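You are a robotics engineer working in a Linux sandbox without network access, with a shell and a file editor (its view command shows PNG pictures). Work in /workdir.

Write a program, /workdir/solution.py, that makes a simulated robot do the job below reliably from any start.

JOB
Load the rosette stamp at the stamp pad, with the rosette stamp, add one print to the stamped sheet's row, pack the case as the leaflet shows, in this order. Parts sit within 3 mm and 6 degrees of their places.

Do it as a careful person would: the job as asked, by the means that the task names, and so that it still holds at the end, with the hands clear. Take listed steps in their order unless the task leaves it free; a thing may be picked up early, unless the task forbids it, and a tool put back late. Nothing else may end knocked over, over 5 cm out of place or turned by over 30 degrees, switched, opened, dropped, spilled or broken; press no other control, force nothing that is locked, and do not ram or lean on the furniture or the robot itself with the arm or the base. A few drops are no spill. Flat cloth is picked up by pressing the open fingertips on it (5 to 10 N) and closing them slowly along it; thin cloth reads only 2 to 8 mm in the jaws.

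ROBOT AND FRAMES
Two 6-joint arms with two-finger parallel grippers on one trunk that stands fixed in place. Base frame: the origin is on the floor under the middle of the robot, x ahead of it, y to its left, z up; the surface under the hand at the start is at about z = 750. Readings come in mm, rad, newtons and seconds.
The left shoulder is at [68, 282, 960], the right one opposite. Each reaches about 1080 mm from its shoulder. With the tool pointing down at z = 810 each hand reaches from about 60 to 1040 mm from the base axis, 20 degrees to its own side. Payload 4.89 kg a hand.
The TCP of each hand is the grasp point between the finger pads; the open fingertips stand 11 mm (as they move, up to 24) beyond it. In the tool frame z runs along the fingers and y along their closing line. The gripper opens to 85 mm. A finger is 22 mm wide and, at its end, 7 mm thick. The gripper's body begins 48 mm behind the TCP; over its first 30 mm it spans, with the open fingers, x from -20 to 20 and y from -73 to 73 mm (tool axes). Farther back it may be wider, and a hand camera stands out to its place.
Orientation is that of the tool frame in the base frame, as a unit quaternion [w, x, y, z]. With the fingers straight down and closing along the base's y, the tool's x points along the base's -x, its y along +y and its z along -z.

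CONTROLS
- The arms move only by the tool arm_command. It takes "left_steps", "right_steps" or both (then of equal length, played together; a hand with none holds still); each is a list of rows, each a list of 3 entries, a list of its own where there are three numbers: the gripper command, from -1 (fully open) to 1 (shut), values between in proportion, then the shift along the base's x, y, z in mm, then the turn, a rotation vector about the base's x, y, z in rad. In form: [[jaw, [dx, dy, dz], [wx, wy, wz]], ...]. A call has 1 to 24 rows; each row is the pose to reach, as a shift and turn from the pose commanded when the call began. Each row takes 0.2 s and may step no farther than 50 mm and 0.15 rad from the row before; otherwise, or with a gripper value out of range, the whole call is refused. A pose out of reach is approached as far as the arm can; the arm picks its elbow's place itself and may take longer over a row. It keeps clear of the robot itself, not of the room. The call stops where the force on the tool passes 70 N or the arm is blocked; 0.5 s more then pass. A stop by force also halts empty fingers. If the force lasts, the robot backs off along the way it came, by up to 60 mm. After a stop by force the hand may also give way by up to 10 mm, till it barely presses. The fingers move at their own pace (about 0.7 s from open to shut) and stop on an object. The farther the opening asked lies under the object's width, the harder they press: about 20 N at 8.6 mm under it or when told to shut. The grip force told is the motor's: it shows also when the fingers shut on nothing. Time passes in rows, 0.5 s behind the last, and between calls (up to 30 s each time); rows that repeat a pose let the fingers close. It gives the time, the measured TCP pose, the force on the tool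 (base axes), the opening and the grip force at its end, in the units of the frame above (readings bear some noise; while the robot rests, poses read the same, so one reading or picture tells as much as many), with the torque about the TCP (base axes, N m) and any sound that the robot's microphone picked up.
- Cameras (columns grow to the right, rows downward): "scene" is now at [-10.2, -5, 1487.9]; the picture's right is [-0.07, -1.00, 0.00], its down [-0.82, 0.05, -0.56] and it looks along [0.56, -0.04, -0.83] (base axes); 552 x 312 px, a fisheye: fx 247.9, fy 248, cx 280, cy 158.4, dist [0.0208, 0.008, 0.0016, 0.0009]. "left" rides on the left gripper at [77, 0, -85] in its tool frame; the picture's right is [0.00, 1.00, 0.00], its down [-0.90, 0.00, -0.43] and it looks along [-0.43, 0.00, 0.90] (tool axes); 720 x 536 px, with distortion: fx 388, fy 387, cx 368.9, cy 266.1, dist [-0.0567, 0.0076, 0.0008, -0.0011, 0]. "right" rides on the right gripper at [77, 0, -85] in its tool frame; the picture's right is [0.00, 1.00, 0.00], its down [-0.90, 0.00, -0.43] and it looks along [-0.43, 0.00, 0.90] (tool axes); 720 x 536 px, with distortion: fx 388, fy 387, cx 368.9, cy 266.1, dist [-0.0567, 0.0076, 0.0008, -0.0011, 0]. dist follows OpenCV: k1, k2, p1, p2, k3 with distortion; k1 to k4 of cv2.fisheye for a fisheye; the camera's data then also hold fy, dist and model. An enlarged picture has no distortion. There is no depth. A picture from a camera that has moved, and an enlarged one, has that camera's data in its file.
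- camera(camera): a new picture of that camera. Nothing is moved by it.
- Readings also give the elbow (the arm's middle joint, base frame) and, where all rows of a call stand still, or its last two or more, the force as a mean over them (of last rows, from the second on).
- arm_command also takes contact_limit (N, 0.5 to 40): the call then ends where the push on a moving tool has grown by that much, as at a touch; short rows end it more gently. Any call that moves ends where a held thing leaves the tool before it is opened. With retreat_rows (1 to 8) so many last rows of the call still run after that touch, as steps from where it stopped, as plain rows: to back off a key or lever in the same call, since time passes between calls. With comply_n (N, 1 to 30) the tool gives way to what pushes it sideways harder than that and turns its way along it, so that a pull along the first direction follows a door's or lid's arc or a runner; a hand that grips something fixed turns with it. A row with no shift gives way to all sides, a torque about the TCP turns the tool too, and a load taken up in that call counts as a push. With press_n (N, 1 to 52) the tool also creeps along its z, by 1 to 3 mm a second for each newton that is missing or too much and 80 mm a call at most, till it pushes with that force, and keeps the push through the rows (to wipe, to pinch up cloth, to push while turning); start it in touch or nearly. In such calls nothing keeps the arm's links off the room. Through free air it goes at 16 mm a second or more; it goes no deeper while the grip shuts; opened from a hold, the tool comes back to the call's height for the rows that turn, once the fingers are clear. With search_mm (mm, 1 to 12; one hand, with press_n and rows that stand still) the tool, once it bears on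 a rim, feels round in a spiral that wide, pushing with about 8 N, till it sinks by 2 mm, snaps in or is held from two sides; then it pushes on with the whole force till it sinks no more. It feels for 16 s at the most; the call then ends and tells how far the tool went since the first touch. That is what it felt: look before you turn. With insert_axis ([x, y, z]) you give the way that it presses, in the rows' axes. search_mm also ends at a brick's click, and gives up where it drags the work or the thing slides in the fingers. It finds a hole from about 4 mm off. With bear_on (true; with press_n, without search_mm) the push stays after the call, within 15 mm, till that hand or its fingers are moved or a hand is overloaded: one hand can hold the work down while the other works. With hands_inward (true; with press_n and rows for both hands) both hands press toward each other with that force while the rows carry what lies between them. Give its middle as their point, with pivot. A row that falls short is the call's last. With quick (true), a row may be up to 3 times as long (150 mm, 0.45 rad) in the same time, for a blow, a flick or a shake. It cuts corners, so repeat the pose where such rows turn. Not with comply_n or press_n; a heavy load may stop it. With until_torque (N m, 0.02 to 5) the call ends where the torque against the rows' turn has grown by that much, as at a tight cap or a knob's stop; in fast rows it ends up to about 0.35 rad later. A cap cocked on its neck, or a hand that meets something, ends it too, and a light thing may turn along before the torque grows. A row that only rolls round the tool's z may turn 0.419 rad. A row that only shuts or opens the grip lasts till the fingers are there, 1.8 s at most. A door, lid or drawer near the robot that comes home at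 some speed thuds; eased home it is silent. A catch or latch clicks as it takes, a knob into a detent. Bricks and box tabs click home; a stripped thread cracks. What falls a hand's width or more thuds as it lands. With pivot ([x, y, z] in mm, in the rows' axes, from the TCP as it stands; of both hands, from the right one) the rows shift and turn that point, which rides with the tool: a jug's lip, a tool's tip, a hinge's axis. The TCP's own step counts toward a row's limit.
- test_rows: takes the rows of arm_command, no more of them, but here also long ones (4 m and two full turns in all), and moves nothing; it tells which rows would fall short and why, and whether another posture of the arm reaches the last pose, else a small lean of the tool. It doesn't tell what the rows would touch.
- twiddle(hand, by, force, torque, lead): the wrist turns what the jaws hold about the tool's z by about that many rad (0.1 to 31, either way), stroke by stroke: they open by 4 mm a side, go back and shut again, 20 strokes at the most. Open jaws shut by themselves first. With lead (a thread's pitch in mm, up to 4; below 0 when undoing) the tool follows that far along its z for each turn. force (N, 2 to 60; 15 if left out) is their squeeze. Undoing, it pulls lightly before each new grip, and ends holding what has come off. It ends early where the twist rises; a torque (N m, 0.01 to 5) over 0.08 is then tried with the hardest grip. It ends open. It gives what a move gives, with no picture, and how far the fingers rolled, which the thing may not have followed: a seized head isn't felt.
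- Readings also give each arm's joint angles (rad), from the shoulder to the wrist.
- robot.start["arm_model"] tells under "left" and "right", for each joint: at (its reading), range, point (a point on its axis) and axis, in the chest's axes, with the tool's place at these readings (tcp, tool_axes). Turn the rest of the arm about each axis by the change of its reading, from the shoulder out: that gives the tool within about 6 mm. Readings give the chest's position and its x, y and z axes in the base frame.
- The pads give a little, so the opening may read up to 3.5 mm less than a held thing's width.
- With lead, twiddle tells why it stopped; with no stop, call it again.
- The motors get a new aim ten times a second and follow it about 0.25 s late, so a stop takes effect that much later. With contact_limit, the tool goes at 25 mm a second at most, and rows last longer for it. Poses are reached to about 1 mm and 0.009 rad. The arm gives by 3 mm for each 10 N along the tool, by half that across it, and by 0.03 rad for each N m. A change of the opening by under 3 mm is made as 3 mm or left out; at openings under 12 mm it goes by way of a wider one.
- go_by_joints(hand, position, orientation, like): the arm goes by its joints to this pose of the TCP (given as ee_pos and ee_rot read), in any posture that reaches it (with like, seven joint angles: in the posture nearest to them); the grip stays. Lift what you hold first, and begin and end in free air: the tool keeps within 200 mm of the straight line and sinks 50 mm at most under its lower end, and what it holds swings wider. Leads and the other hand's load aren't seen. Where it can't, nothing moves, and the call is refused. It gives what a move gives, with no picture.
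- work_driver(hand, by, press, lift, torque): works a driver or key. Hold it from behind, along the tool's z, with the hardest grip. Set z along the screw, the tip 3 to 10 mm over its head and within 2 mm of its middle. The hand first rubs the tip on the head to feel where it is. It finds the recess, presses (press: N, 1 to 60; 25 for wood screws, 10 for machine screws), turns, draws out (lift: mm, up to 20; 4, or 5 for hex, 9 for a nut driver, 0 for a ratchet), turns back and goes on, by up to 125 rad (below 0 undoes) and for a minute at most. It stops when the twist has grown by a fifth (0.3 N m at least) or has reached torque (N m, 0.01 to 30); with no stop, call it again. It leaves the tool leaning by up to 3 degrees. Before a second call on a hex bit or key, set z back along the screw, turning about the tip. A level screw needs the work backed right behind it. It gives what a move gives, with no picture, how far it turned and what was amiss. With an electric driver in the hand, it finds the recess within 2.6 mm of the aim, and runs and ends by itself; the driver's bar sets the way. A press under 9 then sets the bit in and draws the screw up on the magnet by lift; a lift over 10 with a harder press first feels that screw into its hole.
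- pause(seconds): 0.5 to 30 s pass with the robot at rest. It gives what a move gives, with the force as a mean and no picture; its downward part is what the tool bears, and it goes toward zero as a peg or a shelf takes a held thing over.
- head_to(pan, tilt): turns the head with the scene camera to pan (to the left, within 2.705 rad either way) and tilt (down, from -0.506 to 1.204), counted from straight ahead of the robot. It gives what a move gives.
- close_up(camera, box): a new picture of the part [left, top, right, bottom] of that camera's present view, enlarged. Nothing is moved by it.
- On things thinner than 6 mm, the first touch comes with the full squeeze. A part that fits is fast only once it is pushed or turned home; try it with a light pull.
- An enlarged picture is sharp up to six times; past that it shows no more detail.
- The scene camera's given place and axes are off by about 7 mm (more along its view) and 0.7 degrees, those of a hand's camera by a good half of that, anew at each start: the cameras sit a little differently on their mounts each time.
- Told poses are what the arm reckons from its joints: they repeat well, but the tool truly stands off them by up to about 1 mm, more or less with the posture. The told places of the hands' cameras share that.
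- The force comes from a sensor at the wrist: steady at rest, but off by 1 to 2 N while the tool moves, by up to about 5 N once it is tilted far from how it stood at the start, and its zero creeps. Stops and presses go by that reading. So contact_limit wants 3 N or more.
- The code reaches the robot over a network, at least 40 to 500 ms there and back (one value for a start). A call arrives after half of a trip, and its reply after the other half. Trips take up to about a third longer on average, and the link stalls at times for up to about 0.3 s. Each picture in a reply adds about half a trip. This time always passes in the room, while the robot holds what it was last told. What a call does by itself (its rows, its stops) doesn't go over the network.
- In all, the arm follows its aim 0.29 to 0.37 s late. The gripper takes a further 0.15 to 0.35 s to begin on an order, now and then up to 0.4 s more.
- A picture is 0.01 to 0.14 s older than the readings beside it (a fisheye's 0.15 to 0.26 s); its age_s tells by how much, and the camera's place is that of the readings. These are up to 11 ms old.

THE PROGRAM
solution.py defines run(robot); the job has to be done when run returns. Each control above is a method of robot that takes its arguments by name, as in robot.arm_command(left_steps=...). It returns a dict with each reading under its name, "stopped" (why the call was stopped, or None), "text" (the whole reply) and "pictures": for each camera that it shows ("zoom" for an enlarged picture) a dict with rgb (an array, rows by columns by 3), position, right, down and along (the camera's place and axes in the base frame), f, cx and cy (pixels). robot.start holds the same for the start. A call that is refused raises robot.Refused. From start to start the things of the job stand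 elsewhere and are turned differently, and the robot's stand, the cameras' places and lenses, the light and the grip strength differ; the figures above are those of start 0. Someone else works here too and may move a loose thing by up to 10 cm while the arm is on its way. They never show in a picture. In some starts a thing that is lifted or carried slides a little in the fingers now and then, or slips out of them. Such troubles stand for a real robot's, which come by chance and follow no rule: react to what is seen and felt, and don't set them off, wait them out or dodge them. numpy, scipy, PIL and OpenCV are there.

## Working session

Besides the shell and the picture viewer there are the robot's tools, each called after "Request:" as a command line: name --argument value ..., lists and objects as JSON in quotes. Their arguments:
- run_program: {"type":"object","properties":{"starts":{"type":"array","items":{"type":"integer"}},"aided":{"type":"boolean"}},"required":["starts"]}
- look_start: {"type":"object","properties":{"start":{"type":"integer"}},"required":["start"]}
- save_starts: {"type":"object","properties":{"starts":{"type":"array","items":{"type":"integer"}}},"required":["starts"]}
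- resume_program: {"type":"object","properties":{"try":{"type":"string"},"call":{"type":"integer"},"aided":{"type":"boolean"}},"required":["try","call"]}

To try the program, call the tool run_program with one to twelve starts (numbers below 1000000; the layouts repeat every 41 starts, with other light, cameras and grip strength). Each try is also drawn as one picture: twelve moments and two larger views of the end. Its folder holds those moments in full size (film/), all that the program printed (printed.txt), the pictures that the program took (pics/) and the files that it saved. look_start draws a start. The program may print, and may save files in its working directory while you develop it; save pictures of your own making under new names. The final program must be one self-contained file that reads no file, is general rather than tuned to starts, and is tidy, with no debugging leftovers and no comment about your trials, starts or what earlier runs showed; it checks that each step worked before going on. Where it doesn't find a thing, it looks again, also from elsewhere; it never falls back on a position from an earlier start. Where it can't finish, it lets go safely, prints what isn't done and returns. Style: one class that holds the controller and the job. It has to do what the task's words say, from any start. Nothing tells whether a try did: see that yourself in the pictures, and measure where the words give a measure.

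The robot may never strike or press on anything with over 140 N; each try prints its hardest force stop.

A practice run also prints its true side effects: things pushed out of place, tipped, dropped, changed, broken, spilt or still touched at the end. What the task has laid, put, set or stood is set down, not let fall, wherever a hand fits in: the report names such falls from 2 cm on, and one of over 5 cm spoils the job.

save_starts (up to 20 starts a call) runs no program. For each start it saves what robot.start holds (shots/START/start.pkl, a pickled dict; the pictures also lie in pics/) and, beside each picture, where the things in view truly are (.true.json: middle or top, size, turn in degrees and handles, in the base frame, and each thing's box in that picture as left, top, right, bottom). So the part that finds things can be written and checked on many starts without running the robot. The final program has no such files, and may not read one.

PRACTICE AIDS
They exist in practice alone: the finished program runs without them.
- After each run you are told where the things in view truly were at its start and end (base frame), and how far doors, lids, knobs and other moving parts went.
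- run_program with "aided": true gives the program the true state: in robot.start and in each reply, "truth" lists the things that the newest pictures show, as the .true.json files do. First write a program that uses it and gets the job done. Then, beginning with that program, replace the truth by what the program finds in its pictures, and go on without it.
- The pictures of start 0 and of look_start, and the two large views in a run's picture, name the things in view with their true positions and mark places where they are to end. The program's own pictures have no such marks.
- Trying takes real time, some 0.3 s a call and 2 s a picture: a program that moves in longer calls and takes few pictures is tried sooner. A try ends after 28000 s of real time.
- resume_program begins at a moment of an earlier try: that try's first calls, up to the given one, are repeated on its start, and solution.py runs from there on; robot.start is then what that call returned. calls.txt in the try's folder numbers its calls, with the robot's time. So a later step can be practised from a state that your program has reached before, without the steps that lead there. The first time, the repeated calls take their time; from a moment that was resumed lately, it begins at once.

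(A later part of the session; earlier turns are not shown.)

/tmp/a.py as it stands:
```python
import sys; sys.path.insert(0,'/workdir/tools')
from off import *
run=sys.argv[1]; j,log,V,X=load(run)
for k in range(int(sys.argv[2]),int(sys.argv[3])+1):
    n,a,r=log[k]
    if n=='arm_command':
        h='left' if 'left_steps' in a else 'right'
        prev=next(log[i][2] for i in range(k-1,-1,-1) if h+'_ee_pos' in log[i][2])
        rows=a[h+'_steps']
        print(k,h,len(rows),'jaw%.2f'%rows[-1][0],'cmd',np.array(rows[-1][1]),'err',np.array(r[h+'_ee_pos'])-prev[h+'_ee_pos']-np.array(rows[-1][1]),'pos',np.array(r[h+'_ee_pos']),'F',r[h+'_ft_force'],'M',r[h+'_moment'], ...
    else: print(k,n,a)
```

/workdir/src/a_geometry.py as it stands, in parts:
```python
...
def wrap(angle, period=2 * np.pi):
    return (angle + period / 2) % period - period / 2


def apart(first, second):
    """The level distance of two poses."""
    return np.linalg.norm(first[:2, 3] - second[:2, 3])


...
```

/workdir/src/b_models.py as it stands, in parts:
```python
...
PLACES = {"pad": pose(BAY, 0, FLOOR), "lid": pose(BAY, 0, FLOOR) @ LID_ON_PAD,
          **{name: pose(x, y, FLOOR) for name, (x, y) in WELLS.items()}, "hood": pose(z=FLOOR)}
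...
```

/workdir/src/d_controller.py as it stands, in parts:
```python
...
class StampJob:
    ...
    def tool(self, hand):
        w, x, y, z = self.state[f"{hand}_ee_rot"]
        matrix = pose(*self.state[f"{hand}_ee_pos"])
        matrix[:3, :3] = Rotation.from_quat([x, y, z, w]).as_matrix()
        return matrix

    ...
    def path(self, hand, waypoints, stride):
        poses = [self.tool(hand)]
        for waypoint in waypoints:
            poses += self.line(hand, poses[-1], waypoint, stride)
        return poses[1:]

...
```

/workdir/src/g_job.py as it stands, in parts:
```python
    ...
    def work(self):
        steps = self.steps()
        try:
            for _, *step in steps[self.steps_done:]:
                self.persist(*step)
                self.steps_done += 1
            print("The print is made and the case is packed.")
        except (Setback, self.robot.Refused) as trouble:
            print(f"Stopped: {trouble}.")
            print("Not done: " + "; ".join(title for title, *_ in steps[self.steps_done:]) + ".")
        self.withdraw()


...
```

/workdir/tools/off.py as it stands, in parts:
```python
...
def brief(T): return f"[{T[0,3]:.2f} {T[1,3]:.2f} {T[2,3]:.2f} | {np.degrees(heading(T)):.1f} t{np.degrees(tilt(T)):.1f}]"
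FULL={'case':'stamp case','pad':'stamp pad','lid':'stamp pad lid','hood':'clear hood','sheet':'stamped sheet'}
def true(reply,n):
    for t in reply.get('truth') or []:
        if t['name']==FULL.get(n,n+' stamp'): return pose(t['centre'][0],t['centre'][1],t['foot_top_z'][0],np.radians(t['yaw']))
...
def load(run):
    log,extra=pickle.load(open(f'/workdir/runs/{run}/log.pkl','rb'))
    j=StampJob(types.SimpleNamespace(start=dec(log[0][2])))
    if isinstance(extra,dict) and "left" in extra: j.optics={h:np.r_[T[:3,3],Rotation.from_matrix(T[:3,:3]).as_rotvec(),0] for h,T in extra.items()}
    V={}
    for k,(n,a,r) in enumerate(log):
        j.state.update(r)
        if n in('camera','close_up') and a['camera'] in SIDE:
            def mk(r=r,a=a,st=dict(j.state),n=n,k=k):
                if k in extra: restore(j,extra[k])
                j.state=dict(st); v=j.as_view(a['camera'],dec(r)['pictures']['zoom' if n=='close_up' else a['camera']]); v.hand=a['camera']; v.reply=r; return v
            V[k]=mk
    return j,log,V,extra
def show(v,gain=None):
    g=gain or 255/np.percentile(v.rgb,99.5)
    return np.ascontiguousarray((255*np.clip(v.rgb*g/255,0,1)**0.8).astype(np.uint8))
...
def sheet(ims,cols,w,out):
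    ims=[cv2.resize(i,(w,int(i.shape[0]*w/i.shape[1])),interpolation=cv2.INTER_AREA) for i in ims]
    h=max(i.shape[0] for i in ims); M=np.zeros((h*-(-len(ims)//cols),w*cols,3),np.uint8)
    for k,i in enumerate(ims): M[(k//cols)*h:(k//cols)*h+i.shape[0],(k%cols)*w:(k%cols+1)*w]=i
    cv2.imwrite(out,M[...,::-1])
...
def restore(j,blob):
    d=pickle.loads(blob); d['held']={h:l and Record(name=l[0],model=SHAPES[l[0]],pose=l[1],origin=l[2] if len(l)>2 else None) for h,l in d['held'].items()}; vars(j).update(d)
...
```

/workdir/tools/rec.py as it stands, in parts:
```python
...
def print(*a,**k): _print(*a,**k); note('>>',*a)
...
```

```bash
cd /workdir; grep -v "^>>" runs/028_start128/trace.txt | cut -c1-130 | awk 'NR>20' | grep -E "case|SETBACK|DROP" | head -90
```

```text
#128 t262  still case True [562.7 -218.7 750.5 | -91.0 t0.1] 1.00 true [563.0, -219.0] 750.0 -91.0 t0
#135 t277  still case True [562.2 -218.5 750.1 | -91.0 t0.0] 0.99 true [563.0, -219.0] 750.0 -91.0 t0
#144 t297  still case True [563.1 -218.8 750.3 | -91.0 t0.0] 1.00 true [563.0, -219.0] 750.0 -91.0 t0
#150 t305  still case True [563.1 -218.9 750.2 | -91.0 t0.0] 1.00 true [563.0, -219.0] 750.0 -91.0 t0
#159 t324  still case True [562.0 -218.6 750.2 | -91.0 t0.0] 1.00 true [563.0, -219.0] 750.0 -91.0 t0
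#168 t344  still case True [563.2 -218.8 750.4 | -91.0 t0.0] 0.98 true [563.0, -219.0] 750.0 -91.0 t0
#175 t356  still case True [563.4 -218.2 750.2 | -91.0 t0.0] 1.00 true [563.0, -219.0] 750.0 -91.0 t0
#184 t375  still case True [563.3 -218.4 750.1 | -91.0 t0.1] 1.00 true [563.0, -219.0] 750.0 -91.0 t0
#190 t383  still case True [563.2 -218.3 750.0 | -91.0 t0.1] 1.00 true [563.0, -219.0] 750.0 -91.0 t0
#197 t394  still case True [563.6 -218.2 750.1 | -91.0 t0.0] 1.00 true [563.0, -219.0] 750.0 -91.0 t0
#208 DROP heart  [728.6 -191.8 791.9 | -75.2 t0.1]
#212 t429  still case False [563.6 -218.2 750.1 | -91.0 t0.0] 0.06 true [471.0, -213.0] 750.0 -114.0 t0
#214 t433 exam case False guess [563.6 -218.2 750.1 | -91.0 t0.0] 0.12 true [471.0, -212.0] 750.0 -114.0 t0
#218 t442 exam case False guess [470.6 -212.2 750.0 | -115.0 t0.0] 0.65 true [471.0, -212.0] 750.0 -114.0 t0
#220 t446 exam case False guess [362.6 -167.2 750.0 | 60.0 t0.0] 0.10 true [471.0, -212.0] 750.0 -114.0 t0
#224 t455 exam case False guess [472.0 -213.0 750.0 | -115.0 t0.0] 0.63 true [471.0, -212.0] 750.0 -114.0 t0
#226 t458 exam case False guess [352.0 -93.0 750.0 | 55.0 t0.0] 0.11 true [471.0, -212.0] 750.0 -114.0 t0
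#230 t467 exam case False guess [373.0 23.0 750.0 | -70.0 t0.0] 0.12 true [471.0, -212.0] 750.0 -114.0 t0
#234 t478 exam case False guess [434.0 -195.0 750.0 | -115.0 t0.0] 0.26 true [471.0, -212.0] 750.0 -114.0 t0
#238 t487 exam case False guess [661.0 -410.0 750.0 | 10.0 t0.0] 0.20 true [471.0, -212.0] 750.0 -114.0 t0
#238 SETBACK the case is nowhere to be seen
#240 t491  still case False [563.6 -218.2 750.1 | -91.0 t0.0] 0.06 true [470.0, -212.0] 750.0 -114.0 t0
#242 t495 exam case False guess [563.6 -218.2 750.1 | -91.0 t0.0] 0.13 true [470.0, -212.0] 750.0 -115.0 t0
#246 t503 exam case False guess [470.6 -212.2 750.0 | -115.0 t0.0] 0.64 true [470.0, -212.0] 750.0 -115.0 t0
#248 t507 exam case False guess [362.6 -95.2 750.0 | 55.0 t0.0] 0.10 true [470.0, -212.0] 750.0 -115.0 t0
#252 t517 exam case False guess [472.0 -210.0 750.0 | -115.0 t0.0] 0.64 true [470.0, -212.0] 750.0 -115.0 t0
#254 t520 exam case False guess [352.0 -93.0 750.0 | 55.0 t0.0] 0.12 true [470.0, -212.0] 750.0 -115.0 t0
#258 t530 exam case False guess [373.0 23.0 750.0 | -70.0 t0.0] 0.12 true [470.0, -212.0] 750.0 -115.0 t0
#262 t540 exam case False guess [434.0 -195.0 750.0 | -115.0 t0.0] 0.27 true [470.0, -212.0] 750.0 -115.0 t0
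#266 t549 exam case False guess [661.0 -410.0 750.0 | 10.0 t0.0] 0.20 true [470.0, -212.0] 750.0 -115.0 t0
#266 SETBACK the case is nowhere to be seen
#268 t553  still case False [563.6 -218.2 750.1 | -91.0 t0.0] 0.06 true [468.0, -211.0] 750.0 -115.0 t0
#270 t557 exam case False guess [563.6 -218.2 750.1 | -91.0 t0.0] 0.10 true [468.0, -211.0] 750.0 -115.0 t0
#274 t566 exam case False guess [467.6 -212.2 750.0 | -115.0 t0.0] 0.64 true [468.0, -211.0] 750.0 -115.0 t0
#276 t569 exam case False guess [362.6 -170.2 750.0 | 60.0 t0.0] 0.12 true [468.0, -211.0] 750.0 -115.0 t0
#280 t579 exam case False guess [469.0 -210.0 750.0 | -115.0 t0.0] 0.64 true [468.0, -211.0] 750.0 -115.0 t0
#282 t582 exam case False guess [352.0 -90.0 750.0 | 55.0 t0.0] 0.13 true [468.0, -211.0] 750.0 -115.0 t0
#286 t591 exam case False guess [385.0 35.0 750.0 | -60.0 t0.0] 0.11 true [468.0, -211.0] 750.0 -115.0 t0
#290 t601 exam case False guess [431.0 -192.0 750.0 | -115.0 t0.0] 0.27 true [468.0, -211.0] 750.0 -115.0 t0
#294 t611 exam case False guess [661.0 -410.0 750.0 | 10.0 t0.0] 0.20 true [468.0, -211.0] 750.0 -115.0 t0
#294 SETBACK the case is nowhere to be seen
#296 t614  still case False [563.6 -218.2 750.1 | -91.0 t0.0] 0.07 true [468.0, -211.0] 750.0 -115.0 t0
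#298 t618 exam case False guess [563.6 -218.2 750.1 | -91.0 t0.0] 0.12 true [468.0, -211.0] 750.0 -115.0 t0
#302 t627 exam case False guess [467.6 -209.2 750.0 | -115.0 t0.0] 0.64 true [468.0, -211.0] 750.0 -115.0 t0
#304 t631 exam case False guess [362.6 -167.2 750.0 | 60.0 t0.0] 0.12 true [468.0, -211.0] 750.0 -115.0 t0
#308 t641 exam case False guess [469.0 -210.0 750.0 | -115.0 t0.0] 0.64 true [468.0, -211.0] 750.0 -115.0 t0
#310 t644 exam case False guess [355.0 -93.0 750.0 | 55.0 t0.0] 0.11 true [468.0, -211.0] 750.0 -115.0 t0
#314 t653 exam case False guess [373.0 23.0 750.0 | -70.0 t0.0] 0.12 true [468.0, -211.0] 750.0 -115.0 t0
#318 t663 exam case False guess [431.0 -192.0 750.0 | -115.0 t0.0] 0.28 true [468.0, -211.0] 750.0 -115.0 t0
#322 t673 exam case False guess [661.0 -410.0 750.0 | 10.0 t0.0] 0.20 true [468.0, -211.0] 750.0 -115.0 t0
#324 t678 exam case False guess [505.0 -350.0 750.0 | -115.0 t0.0] 0.18 true [468.0, -211.0] 750.0 -115.0 t0
#324 SETBACK the case is nowhere to be seen
#326 t682  still case False [563.6 -218.2 750.1 | -91.0 t0.0] 0.06 true [468.0, -211.0] 750.0 -115.0 t0
#328 t687 exam case False guess [563.6 -218.2 750.1 | -91.0 t0.0] 0.13 true [468.0, -210.0] 750.0 -115.0 t0
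#332 t695 exam case False guess [467.6 -209.2 750.0 | -115.0 t0.0] 0.64 true [468.0, -210.0] 750.0 -115.0 t0
#334 t699 exam case False guess [362.6 -167.2 750.0 | 60.0 t0.0] 0.12 true [468.0, -210.0] 750.0 -115.0 t0
#338 t708 exam case False guess [469.0 -210.0 750.0 | -115.0 t0.0] 0.64 true [468.0, -210.0] 750.0 -115.0 t0
#340 t712 exam case False guess [355.0 -93.0 750.0 | 55.0 t0.0] 0.12 true [468.0, -210.0] 750.0 -115.0 t0
#344 t721 exam case False guess [385.0 35.0 750.0 | -60.0 t0.0] 0.12 true [468.0, -210.0] 750.0 -115.0 t0
#348 t731 exam case False guess [431.0 -192.0 750.0 | -115.0 t0.0] 0.28 true [468.0, -210.0] 750.0 -115.0 t0
#352 t741 exam case False guess [661.0 -410.0 750.0 | 10.0 t0.0] 0.20 true [468.0, -210.0] 750.0 -115.0 t0
#352 SETBACK the case is nowhere to be seen
#354 t744  still case False [563.6 -218.2 750.1 | -91.0 t0.0] 0.08 true [467.0, -210.0] 750.0 -115.0 t0
#356 t748 exam case False guess [563.6 -218.2 750.1 | -91.0 t0.0] 0.14 true [467.0, -210.0] 750.0 -115.0 t0
#360 t757 exam case False guess [467.6 -209.2 750.0 | -115.0 t0.0] 0.65 true [467.0, -210.0] 750.0 -115.0 t0
#362 t761 exam case False guess [362.6 -167.2 750.0 | 60.0 t0.0] 0.11 true [467.0, -210.0] 750.0 -115.0 t0
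#366 t770 exam case False guess [469.0 -210.0 750.0 | -115.0 t0.0] 0.64 true [467.0, -210.0] 750.0 -115.0 t0
#368 t773 exam case False guess [352.0 -93.0 750.0 | 55.0 t0.0] 0.13 true [467.0, -210.0] 750.0 -115.0 t0
#372 t782 exam case False guess [373.0 20.0 750.0 | -70.0 t0.0] 0.12 true [467.0, -210.0] 750.0 -115.0 t0
#376 t792 exam case False guess [431.0 -192.0 750.0 | -115.0 t0.0] 0.27 true [467.0, -210.0] 750.0 -115.0 t0
#380 t802 exam case False guess [661.0 -410.0 750.0 | 10.0 t0.0] 0.20 true [467.0, -210.0] 750.0 -115.0 t0
#382 t807 exam case False guess [505.0 -347.0 750.0 | -115.0 t0.0] 0.18 true [467.0, -210.0] 750.0 -115.0 t0
#382 SETBACK the case is nowhere to be seen
#384 t811  still case False [563.6 -218.2 750.1 | -91.0 t0.0] 0.07 true [467.0, -210.0] 750.0 -115.0 t0
#386 t815 exam case False guess [563.6 -218.2 750.1 | -91.0 t0.0] 0.12 true [467.0, -210.0] 750.0 -115.0 t0
#390 t823 exam case False guess [467.6 -209.2 750.0 | -115.0 t0.0] 0.64 true [467.0, -210.0] 750.0 -115.0 t0
#392 t828 exam case False guess [362.6 -95.2 750.0 | 55.0 t0.0] 0.12 true [467.0, -210.0] 750.0 -115.0 t0
#396 t837 exam case True [467.5 -209.7 750.0 | -115.0 t0.0] 0.66 true [467.0, -210.0] 750.0 -115.0 t0
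#398 t841  still case True [468.1 -210.1 750.1 | -115.0 t0.0] 0.96 true [467.0, -210.0] 750.0 -115.0 t0
#404 t848  still case True [468.0 -210.0 750.1 | -115.0 t0.1] 0.95 true [467.0, -210.0] 750.0 -115.0 t0
#418 t864  still case True [468.0 -210.0 750.2 | -115.0 t0.1] 0.97 true [467.0, -210.0] 750.0 -115.0 t0
#435 DROP heart  [807.6 -131.6 813.8 | -67.3 t0.3]
#437 SETBACK the heart slipped out of the fingers
#446 t912  still case True [467.9 -209.9 750.4 | -115.0 t0.0] 1.00 true [467.0, -210.0] 750.0 -115.0 t0
#453 t926  still case True [467.6 -209.4 750.1 | -115.0 t0.0] 1.00 true [467.0, -210.0] 750.0 -115.0 t0
#462 t946  still case False [467.6 -209.4 750.1 | -115.0 t0.0] 0.12 true [419.0, -188.0] 750.0 -133.0 t0
#464 t951 exam case False guess [467.6 -209.4 750.1 | -115.0 t0.0] 0.13 true [419.0, -188.0] 750.0 -133.0 t0
#468 t960 exam case False guess [419.6 -188.4 750.0 | -135.0 t0.0] 0.64 true [419.0, -188.0] 750.0 -133.0 t0
#470 t964 exam case False guess [512.6 -263.4 750.0 | 40.0 t0.0] 0.15 true [419.0, -188.0] 750.0 -133.0 t0
#474 t973 exam case False guess [421.0 -186.0 750.0 | -135.0 t0.0] 0.63 true [419.0, -188.0] 750.0 -133.0 t0
```

```bash
cd /workdir; cat tools/vw.py; python3 /tmp/a.py 028_start128 205 213; python3 /tmp/a.py 028_start128 456 463;  python3 - <<'EOF'
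import sys; sys.path.insert(0,'/workdir/tools')
from off import *
j,log,V,X=load('028_start128')
last=None
for k,(n,a,r) in enumerate(log):
    T=true(r,'hood')
    if T is not None and (last is None or apart(T,last)>2): print(k,brief(T)); last=T
EOF
python3 tools/vw.py 028_start128 3 480 212:case 218:case 398:case 446:case 462:case 468:case
```

```text
# vw.py run cols width call[:name[,name]] ...  -> /tmp/m.png (overlay of the believed poses after the picture)
import sys; sys.path.insert(0,'/workdir/tools')
from off import *
j,log,V,X=load(sys.argv[1]); ims=[]
for a in sys.argv[4:]:
    k,*n=a.split(':'); k=int(k); v=V[k](); im=show(v)
    if k+1 in X: restore(j,X[k+1])
    for m in (n[0].split(',') if n else []):
        l=j.held[v.hand]; T=v.tool@l.pose if l and l.name==m else j.at.get(m)
        if T is not None: overlay(v,m,T,j.others(m),im)
    cv2.putText(im,str(k),(5,25),0,0.9,(255,255,0),2); ims.append(im)
sheet(ims,int(sys.argv[2]),int(sys.argv[3]),'/tmp/m.png')
205 right 12 jaw0.48 cmd [  0.42  -0.22 -51.26] err [ 0.08  0.52 -0.44] pos [ 826.5 -124.3  790.5] F [-0.9, 1.2, 0.5] M [-0.17, -0.11, 0.0] op 22.0 
206 right 1 jaw1.00 cmd [0. 0. 0.] err [0. 0. 0.] pos [ 826.5 -124.3  790.5] F [-0.9, 1.3, 0.6] M [-0.18, -0.11, 0.01] op 13.6 
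207 right 8 jaw1.00 cmd [ 0.  0. 34.] err [-0.7 -0.2 -0.3] pos [ 825.8 -124.5  824.2] F [-1.3, 0.1, -0.7] M [-0.01, -0.18, -0.01] op 13.6 
208 right 6 jaw1.00 cmd [-97.26 -66.08   2.85] err [ 0.26 -0.62 -0.15] pos [ 728.8 -191.2  826.9] F [-0.6, 0.7, 0.2] M [-0.09, -0.06, 0.0] op 13.6 
209 right 4 jaw0.52 cmd [0. 0. 0.] err [0.  0.3 0. ] pos [ 728.8 -190.9  826.9] F [-0.6, 0.9, 0.3] M [-0.11, -0.08, 0.0] op 20.0 
210 right 1 jaw1.00 cmd [0. 0. 0.] err [0.  0.  0.1] pos [ 728.8 -190.9  827. ] F [-0.6, 1.0, 0.0] M [-0.13, -0.12, -0.01] op 13.2 
211 right 10 jaw1.00 cmd [-146.16  -98.8     0.05] err [0.06 0.3  2.15] pos [ 582.7 -289.4  829.2] F [1.9, 1.7, 5.7] M [-0.1, 0.04, 0.01] op 13.2 
212 camera {'camera': 'right'}
213 right 15 jaw1.00 cmd [ 6.99 70.74 94.02] err [ 0.11  0.56 -2.42] pos [ 589.8 -218.1  920.8] F [0.0, -0.4, -0.8] M [0.08, -0.01, -0.02] op 13.2 
456 right 6 jaw0.48 cmd [-38.14  -5.    -3.01] err [-0.56  0.5  -0.09] pos [ 820.  -170.1  841.1] F [-0.5, 1.2, 1.0] M [-0.15, -0.08, 0.0] op 22.0 
457 close_up {'camera': 'right', 'box': [263, 192, 464, 341]}
458 right 12 jaw0.48 cmd [ -0.08  -0.23 -50.28] err [-0.22 -0.37 -0.32] pos [ 819.7 -170.7  790.5] F [0.3, 1.3, 0.6] M [-0.17, 0.05, 0.0] op 22.0 
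459 right 1 jaw1.00 cmd [0. 0. 0.] err [0.1 0.  0.1] pos [ 819.8 -170.7  790.6] F [0.3, 1.3, 0.7] M [-0.16, 0.04, 0.0] op 13.6 
460 right 8 jaw1.00 cmd [ 0.  0. 34.] err [0.  0.1 0.4] pos [ 819.8 -170.6  825. ] F [-0.6, 0.6, -0.4] M [-0.06, -0.09, 0.01] op 13.6 
461 right 18 jaw1.00 cmd [-378.31 -142.46    2.26] err [ 0.61 -0.14 -0.06] pos [ 442.1 -313.2  827.2] F [-0.3, 1.1, 0.3] M [-0.11, -0.05, 0.01] op 13.6 
462 camera {'camera': 'right'}
463 right 15 jaw1.00 cmd [49.2  92.71 96.02] err [-0.4  -0.21 -0.42] pos [ 490.9 -220.7  922.8] F [-0.4, 0.8, 1.0] M [-0.14, -0.06, 0.01] op 13.6 
0 [679.00 -181.00 750.00 | -92.0 t0.0]
211 [549.00 -260.00 750.00 | -114.0 t0.0]
267 [547.00 -257.00 750.00 | -115.0 t0.0]
353 [547.00 -254.00 750.00 | -115.0 t0.0]
435 [573.00 -251.00 750.00 | -117.0 t0.0]
461 [419.00 -321.00 750.00 | -133.0 t0.0]
```

View /tmp/m.png

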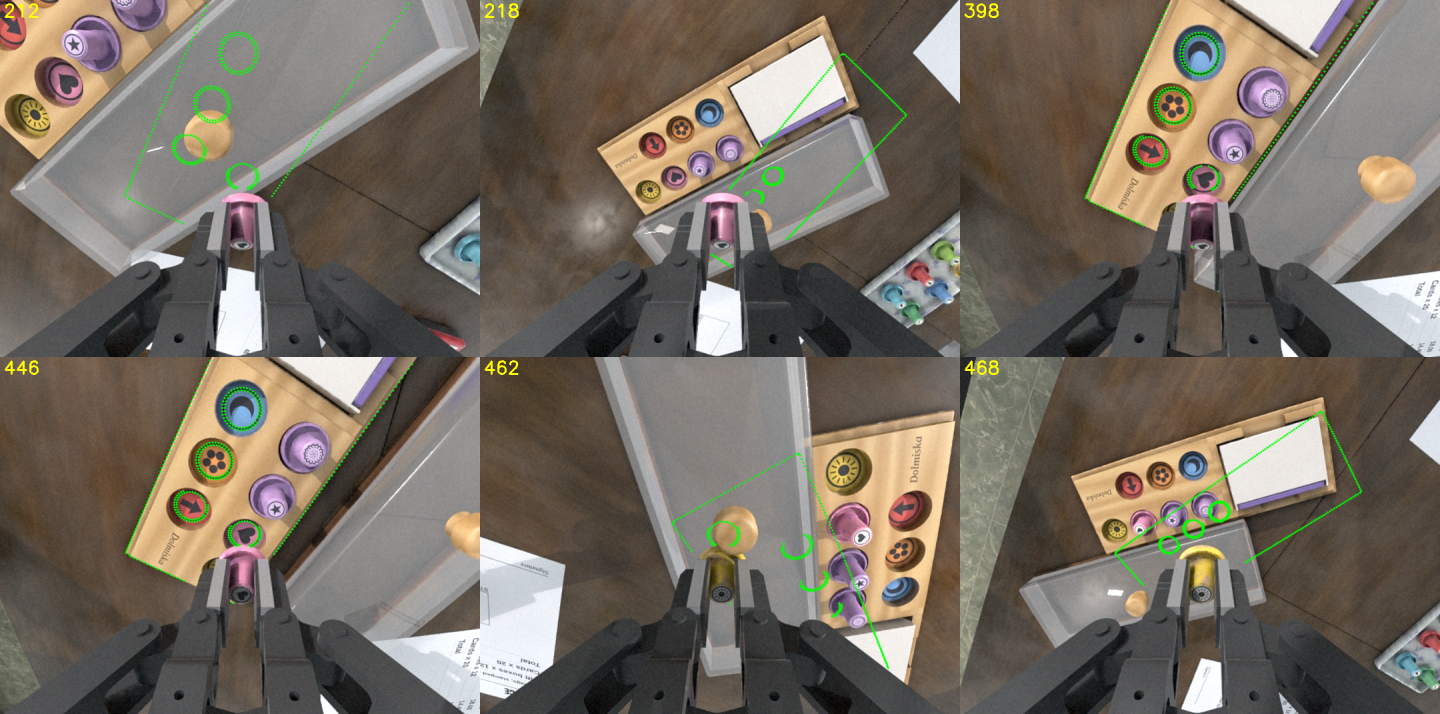

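```bash
cd /workdir; cat > tools/moved.py <<'EOF'
import sys; sys.path.insert(0,'/workdir/tools')
from off import *
for d in sorted(glob.glob('/workdir/runs/'+sys.argv[1])):
    try: log,X=pickle.load(open(d+'/log.pkl','rb'))
    except Exception: continue
    last={}; touched={}
    for k,(n,a,r) in enumerate(log):
        if k in X:
            s=pickle.loads(X[k])
            for l in s['held'].values():
                if l: touched[l[0]]=k
            step=s.get('steps_done')
        for t in r.get('truth') or []:
            nm=t['name']; sh={v:k for k,v in FULL.items()}.get(nm,nm.replace(' stamp','')); c=np.array(t['centre'][:2])
            if nm in last:
                k0,c0,y0=last[nm]
                if np.linalg.norm(c-c0)>8 and touched.get(sh,-9)<k0-1 and not (sh in PLACES and k in X and sh in s['packed']):
                    print(d.split('/')[-1],sh,f'calls {k0}-{k} step {step}',round(np.linalg.norm(c-c0)),'mm',round(wrap(t['yaw']-y0,360)),'deg')
            last[nm]=(k,c,t['yaw'])
EOF
python3 tools/moved.py '02[0-6]_*'
```

```text
Traceback (most recent call last):
  File "/workdir/tools/moved.py", line 19, in <module>
    last[nm]=(k,c,t['yaw'])
                  ~^^^^^^^
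KeyError: 'yaw'
```

```bash
cd /workdir; grep -v "^>>" runs/028_start132/trace.txt | cut -c1-150 | tail -n 42; echo; grep -v "^>>" runs/028_start125/trace.txt | cut -c1-130 | grep -A8 "DROP arrow"; echo;  grep -v "^>>" runs/028_start126/trace.txt | cut -c1-150 | tail -n 32; for s in 130 131 133; do grep -B3 -A3 "STOP.*forearm" runs/028_start$s/trace.txt | cut -c1-130; done
```

```text
#106 t215  still rosette True [955.2 23.2 750.9 | 29.2 t0.0] 0.99 true [956.0, 24.0] 750.0 -150.0 t0
#113 t229 pressed [0.0, 0.5, 2.2, 5.3, 10.0, 9.8, -0.4]
#115 t231 exam rosette True [955.2 23.1 751.4 | 29.2 t0.0] 1.00 true [956.0, 24.0] 750.0 -150.0 t0
#115 t231 grip rosette ('left', [-45.0, -29.0, -0.0], [-8.0, 8.0, 38.0])
#117 t234  still rosette True [955.5 23.1 751.8 | 29.2 t0.0] 0.99 true [956.0, 24.0] 750.0 -150.0 t0
#122 t244  still sheet False [822.1 9.3 750.2 | -90.5 t0.0] 1.00 
#124 t247 exam sheet True [825.5 12.3 750.9 | -87.8 t0.0] 1.00 
#124 SETBACK the sheet has been moved
#126 t251  still sheet True [825.9 13.3 750.5 | -87.8 t0.0] 1.00 
#127 t251 prints ([-39.17 133.5 ] [-64.67 133.5 ] [-15.17 133.5 ])
#129 t255 spot [549.9 -45.7 750.0 | 0.0 t0.0]
#130 DROP rosette  [580.7 11.4 902.6 | 8.2 t23.2]
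   #131 SOUND ['heard: thud']
#132 SETBACK the rosette slipped out of the fingers
#134 t263 spot [521.9 -33.7 750.0 | 0.0 t0.0]
#136 t265 exam rosette True [579.7 41.1 778.0 | 114.4 t111.6] 0.93 true [587.0, 32.0] 752.0 -11.0 t111
#138 t270 spot [549.9 -45.7 750.0 | 0.0 t0.0]
#138 t270 grip rosette None
#138 t270 grip rosette None
#138 t270 grip rosette None
#138 SETBACK the rosette lies on its side
#140 t272 spot [549.9 -45.7 750.0 | 0.0 t0.0]
#142 t274 exam rosette True [600.8 18.2 767.2 | -22.3 t111.7] 0.89 true [587.0, 32.0] 752.0 -11.0 t111
#144 t280 spot [549.9 -45.7 750.0 | 0.0 t0.0]
#144 t280 grip rosette None
#144 t280 grip rosette None
#144 t280 grip rosette None
#144 SETBACK the rosette lies on its side
#146 t282 spot [549.9 -45.7 750.0 | 0.0 t0.0]
#148 t284 exam rosette True [579.5 41.1 778.3 | 135.2 t111.8] 0.91 true [587.0, 32.0] 752.0 -11.0 t111
#150 t290 spot [549.9 -45.7 750.0 | 0.0 t0.0]
#150 t290 grip rosette None
#150 t290 grip rosette None
#150 t290 grip rosette ('left', [180.0, -55.0, 180.0], [-18.0, 0.0, 11.0])
#152 t293  still rosette True [579.4 41.4 778.4 | 135.7 t110.5] 1.00 true [587.0, 32.0] 752.0 -11.0 t111
#157 t307  feel True [-387.83  -75.39  -11.47] [ 0.1 -1.2  0.3]
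#161 t312 exam rosette True [535.3 -38.6 766.5 | 158.2 t111.4] 0.94 true [547.0, -44.0] 743.0 -18.0 t111
#161 SETBACK the rosette lies on its side
#163 SETBACK there is no free spot on the desk
#165 SETBACK there is no free spot on the desk
#167 SETBACK there is no free spot on the desk
#169 SETBACK there is no free spot on the desk

#334 DROP arrow  [761.7 -150.3 818.2 | -77.5 t0.1]
#336 SETBACK the arrow slipped out of the fingers
#338 t679 exam arrow False guess [761.4 -150.9 750.0 | -77.6 t0.0] 0.70 true [771.0, -152.0] 750.0 -80.0 t31
#342 t688 exam arrow False guess [765.9 -150.9 750.0 | 0.0 t0.0] 0.73 true [771.0, -152.0] 750.0 -80.0 t31
#344 t694 exam arrow False guess [816.9 -303.9 750.0 | 0.0 t0.0] 0.73 true [771.0, -152.0] 750.0 -80.0 t31
#346 t697 exam arrow False guess [866.4 -300.9 750.0 | 0.0 t0.0] 0.73 true [771.0, -152.0] 750.0 -80.0 t31
#350 t703 exam arrow False guess [765.0 -150.0 750.0 | 0.0 t0.0] 0.77 true [771.0, -152.0] 750.0 -80.0 t31
#352 t710 exam arrow False guess [819.0 -301.5 750.0 | 0.0 t0.0] 0.77 true [771.0, -152.0] 750.0 -80.0 t31
#354 t713 exam arrow False guess [867.0 -301.5 750.0 | 0.0 t0.0] 0.77 true [771.0, -152.0] 750.0 -80.0 t31

#309 t625  still flower True [606.8 -356.3 757.9 | -73.0 t0.0] 0.89 true [607.0, -357.0] 756.0 -145.0 t0
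#309 t625 PLACED flower True [0.34 0.34 2.09] -0.40 0.01
#310 t625  still arrow True [616.3 -387.1 756.4 | -72.9 t0.0] 1.00 true [616.0, -388.0] 756.0 -73.0 t0
#310 t625 PLACED arrow True [-0.42  0.18  0.6 ] -0.24 0.01
#312 t636 exam hood True [773.9 -290.1 750.5 | 90.3 t0.0] 0.89 true [774.0, -290.0] 750.0 -90.0 t0
#312 t636 grip hood ('right', [-90.0, -0.0, 0.0], [0.0, 0.0, 62.0])
#314 t639  still hood True [773.5 -289.8 750.8 | 90.4 t0.0] 0.88 true [774.0, -290.0] 750.0 -90.0 t0
#318 DROP hood  [698.6 -301.8 791.7 | 98.3 t0.4]
#320 SETBACK the hood slipped out of the fingers
#322 t654 exam hood True [694.1 -308.1 757.7 | 105.3 t8.4] 0.89 true [698.0, -307.0] 750.0 -75.0 t9
#322 t654 grip hood ('right', [-90.0, -0.0, 0.0], [0.0, 0.0, 62.0])
#324 t657  still hood True [694.0 -308.0 757.3 | 105.3 t8.5] 0.83 true [698.0, -307.0] 750.0 -75.0 t9
#328 DROP hood  [640.5 -312.2 801.9 | 106.7 t3.1]
#330 SETBACK the hood slipped out of the fingers
#332 t672 exam hood True [640.4 -302.9 808.1 | 109.9 t25.0] 0.50 true [656.0, -301.0] 750.0 -77.0 t14
#332 t672 grip hood ('right', [-90.0, -0.0, 0.0], [0.0, 0.0, 62.0])
#334 t677  still hood False [640.4 -302.9 808.1 | 109.9 t25.0] 0.27 true [656.0, -301.0] 750.0 -77.0 t14
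#334 SETBACK the hood is not where it was seen
#336 t680 exam hood False guess [640.4 -302.9 808.1 | 109.9 t25.0] 0.46 true [656.0, -301.0] 750.0 -77.0 t14
#340 t690 exam hood True [657.0 -299.3 757.1 | 102.7 t6.4] 0.60 true [656.0, -301.0] 750.0 -77.0 t14
#340 t690 grip hood ('right', [-90.0, -11.0, 0.0], [0.0, 5.0, 64.0])
#342 t697  still hood False [657.0 -299.3 757.1 | 102.7 t6.4] 0.26 true [656.0, -301.0] 750.0 -77.0 t14
#342 SETBACK the hood is not where it was seen
#344 t700 exam hood True [648.9 -302.6 761.7 | 103.0 t13.6] 0.80 true [656.0, -301.0] 750.0 -77.0 t14
#344 t700 grip hood ('right', [-90.0, 11.0, 0.0], [-0.0, -5.0, 64.0])
#346 t703  still hood True [648.7 -302.6 761.6 | 103.0 t13.6] 0.72 true [656.0, -301.0] 750.0 -77.0 t14
#351 t713  still case True [613.9 -313.6 750.0 | -72.6 t0.0] 1.00 true [614.0, -314.0] 750.0 -73.0 t0
#352 t713  hold hood [-0.39 -0.01 -0.12] [ 0.01 -0.12  0.09] 0.82 21.8 true [614.0, -313.0] 791.0 -73.0 t0
#354 t719  feel True [-0.24 -0.06  1.43] [1.5 0.6 1.3]
#358 t724 exam hood True [613.8 -313.8 756.7 | 107.7 t0.0] 0.92 true [614.0, -314.0] 756.0 -72.0 t0
#358 t724  still case False [613.9 -313.6 750.0 | -72.6 t0.0] 0.00 true [614.0, -314.0] 750.0 -73.0 t0
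#358 t724 PLACED hood True [ 0.12 -0.16  1.03] 0.22 0.01
#71 t159 exam rosette True [863.0 47.2 750.8 | 79.0 t0.0] 1.00 true [863.0, 46.0] 750.0 -100.0 t0
#71 t159 grip rosette ('left', [-90.0, -14.0, 0.0], [0.0, 6.0, 37.0])
#73 t163  still rosette True [862.8 47.2 750.8 | 79.0 t0.0] 1.00 true [863.0, 46.0] 750.0 -100.0 t0
   #78 STOP stopped in row 10 (left hand): the arm was blocked (forearm on something outside); the commanded pose is now the measu
#78 SETBACK the left arm was stopped: stopped in row 10 (left hand): the arm was blocked (forearm on something outside); the comma
>> Trying again: the left arm was stopped: stopped in row 10 (left hand): the arm was blocked (forearm on something outside); the 
#80 t180  still pad True [506.8 75.4 750.4 | -45.8 t0.0] 1.00 true [507.0, 75.0] 750.0 -46.0 t0
#92 t212  hold rosette [ 0.49  0.1  -0.56] [ 0.2   0.21 -0.11] 0.85 12.8 true [603.0, 112.0] 791.0 -124.0 t0
#94 t217  feel False [ 0.4  -0.09  0.48] [-0.4 -1.8  5.5]
#98 t225 pressed [1.7, 5.5, 9.3, 11.2, 11.3, 1.0]
   #100 STOP stopped in row 9 (right hand): the arm was blocked (forearm on something outside); the commanded pose is now the meas
#100 SETBACK the right arm was stopped: stopped in row 9 (right hand): the arm was blocked (forearm on something outside); the com
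>> Trying again: the right arm was stopped: stopped in row 9 (right hand): the arm was blocked (forearm on something outside); the
#102 t233  still pad True [603.6 110.5 750.5 | -34.0 t0.0] 0.92 true [604.0, 112.0] 750.0 -34.0 t0
#222 t445 exam star True [747.0 91.4 750.4 | 20.0 t0.0] 1.00 true [747.0, 91.0] 750.0 -51.0 t0
#222 t445 grip star ('left', [-45.0, -14.0, 0.0], [-4.0, 4.0, 37.0])
#224 t448  still star True [746.9 91.4 750.0 | 21.0 t0.0] 1.00 true [747.0, 91.0] 750.0 -51.0 t0
   #229 STOP stopped in row 10 (left hand): the arm was blocked (forearm on something outside); the commanded pose is now the meas
#229 SETBACK the left arm was stopped: stopped in row 10 (left hand): the arm was blocked (forearm on something outside); the comm
>> Trying again: the left arm was stopped: stopped in row 10 (left hand): the arm was blocked (forearm on something outside); the 
#231 t465  still case True [517.1 -307.8 750.3 | -100.9 t0.0] 1.00 true [517.0, -308.0] 750.0 -101.0 t0
```

```bash
cd /workdir; sed -i "s/t\['yaw'\]/t.get('yaw',0)/g" tools/moved.py; python3 tools/moved.py '02[0-6]_*'; python3 - <<'EOF'
import sys; sys.path.insert(0,'/workdir/tools')
from off import *
for run,k,h in(('028_start130',78,'left'),('028_start131',100,'right'),('028_start133',229,'left')):
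    j,log,V,X=load(run); j.state.update(log[k][2]); T=j.tool(h); restore(j,X[k])
    print(run,T[:3,3],'z',T[:3,2],'wrist',T[:3,3]-242*T[:3,2],'elbow',log[k][2][h+'_elbow'],'leaflet',brief(j.at['leaflet']),log[k][2][h+'_joint angles'] if h+'_joint angles' in log[k][2] else '')
EOF
```

```text
020_start1 lid calls 133-134 step 11 77 mm 0 deg
020_start1 hinged ink pad calls 261-261 step 19 139 mm -7 deg
020_start1 hinged ink pad calls 261-262 step 19 139 mm 7 deg
020_start1 hinged ink pad calls 262-262 step 19 139 mm -7 deg
020_start1 hinged ink pad calls 262-263 step 19 139 mm 7 deg
020_start21 lid calls 187-188 step 11 16 mm -7 deg
020_start21 case calls 199-200 step 11 17 mm 7 deg
020_start22 pad calls 58-59 step 7 26 mm 0 deg
020_start22 pad calls 59-60 step 7 17 mm 0 deg
020_start22 pad calls 60-61 step 7 52 mm 0 deg
020_start24 sheet calls 98-99 step 8 11 mm 0 deg
020_start8 star calls 158-163 step 13 93 mm -10 deg
021_start2 flower calls 254-255 step 18 31 mm -4 deg
021_start37 hinged ink pad calls 182-183 step 14 139 mm 7 deg
021_start4 word calls 273-273 step 18 52 mm 5 deg
021_start4 word calls 273-273 step 18 96 mm -5 deg
021_start4 word calls 273-274 step 18 80 mm 0 deg
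021_start4 word calls 274-274 step 18 52 mm 5 deg
021_start4 word calls 274-274 step 18 96 mm -5 deg
021_start4 word calls 275-275 step 18 80 mm 0 deg
021_start4 word calls 275-275 step 18 95 mm 0 deg
021_start4 word calls 275-276 step 18 52 mm 0 deg
021_start4 word calls 276-276 step 18 80 mm 0 deg
021_start4 word calls 276-276 step 18 95 mm 0 deg
021_start5 pad calls 115-116 step 10 53 mm 0 deg
021_start5 pad calls 116-117 step 10 10 mm 0 deg
021_start6 pad calls 118-119 step 10 87 mm 0 deg
021_start7 lid calls 130-131 step 11 31 mm -1 deg
021_start7 lid calls 131-132 step 11 20 mm 1 deg
021_start7 lid calls 132-133 step 11 38 mm -1 deg
021_start7 hinged ink pad calls 216-216 step 16 139 mm -7 deg
021_start7 hinged ink pad calls 216-220 step 16 139 mm 7 deg
021_start7 hinged ink pad calls 232-232 step 17 139 mm -7 deg
021_start7 hinged ink pad calls 232-233 step 17 139 mm 7 deg
021_start9 star calls 158-159 step 13 59 mm 27 deg
021_start9 star calls 159-160 step 13 36 mm 6 deg
022_start10 hinged ink pad calls 195-195 step 16 139 mm -7 deg
022_start10 hinged ink pad calls 195-196 step 16 139 mm 7 deg
022_start14 pad calls 60-61 step 7 68 mm 0 deg
022_start18 rosette calls 73-74 step 8 93 mm 27 deg
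022_start19 pad calls 116-117 step 10 56 mm 0 deg
022_start20 lid calls 140-141 step 11 92 mm -1 deg
022_start25 star calls 157-158 step 13 52 mm 4 deg
023_start18 lid calls 172-173 step 11 52 mm -1 deg
023_start18 lid calls 174-175 step 11 47 mm -2 deg
023_start30 rosette calls 71-72 step 8 14 mm -3 deg
023_start30 rosette calls 72-73 step 8 24 mm -20 deg
023_start30 rosette calls 73-74 step 8 51 mm -9 deg
023_start35 star calls 191-192 step 13 40 mm 13 deg
023_start35 star calls 192-193 step 13 11 mm 7 deg
023_start36 pad calls 124-125 step 10 36 mm 0 deg
023_start36 pad calls 125-126 step 10 17 mm 0 deg
023_start36 pad calls 126-127 step 10 31 mm 0 deg
024_start104 rosette calls 73-74 step 8 99 mm 12 deg
024_start105 pad calls 60-61 step 7 58 mm 0 deg
024_start111 pad calls 58-59 step 7 56 mm 0 deg
024_start111 pad calls 59-60 step 7 8 mm 0 deg
024_start111 pad calls 60-61 step 7 17 mm 1 deg
026_start121 star calls 63-64 step 7 15 mm -1 deg
026_start122 lid calls 136-137 step 11 48 mm 2 deg
026_start122 lid calls 137-138 step 11 9 mm 1 deg
026_start123 pad calls 122-123 step 10 54 mm 2 deg
026_start123 pad calls 123-124 step 10 22 mm 0 deg
028_start130 [634.3  71.5 830.3] z [ 0.9  -0.22 -0.38] wrist [417.01 124.59 922.67] elbow [368.9, 282.0, 1217.1] leaflet [916.70 -57.98 750.97 | -90.6 t0.0] [0.398, 0.922, 0.0, 2.049, 4.145, 1.717, 0.059]
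028_start131 [788.3  20.5 839. ] z [ 0.85  0.41 -0.33] wrist [582.8  -79.28 918.85] elbow [408.0, -281.0, 1160.1] leaflet [1001.17 -71.45 751.25 | -86.0 t0.0] [0.36, 1.08, 0.0, 1.52, 3.833, 1.484, 0.017]
028_start133 [ 556.1 -240.1  818.3] z [ 0.4  -0.84 -0.37] wrist [459.94 -37.09 908.32] elbow [356.0, 196.0, 1166.1] leaflet [922.06 -11.51 751.12 | -86.5 t0.0] [0.63, 1.065, 0.0, 1.602, 3.808, 1.112, -0.199]
```

```bash
cd /workdir; python3 - <<'EOF'
import sys; sys.path.insert(0,'/workdir/tools')
from off import *
ims=[]
for run,ks in(('028_start125',(338,342,350)),('028_start132',(136,142,161))):
    j,log,V,X=load(run)
    for k in ks: ims.append(show(V[k]()))
sheet(ims,3,440,'/tmp/m.png')
j,log,V,X=load('028_start125'); print([t for t in log[338][2]['truth'] if 'arrow' in t['name']])
EOF
```

```text
[{'name': 'arrow stamp', 'centre': [771.0, -152.0, 770.0], 'size': [27.0, 27.0, 27.0], 'yaw': -80.0, 'tilt': 31, 'foot_top_z': [750.0, 790.0]}]
```

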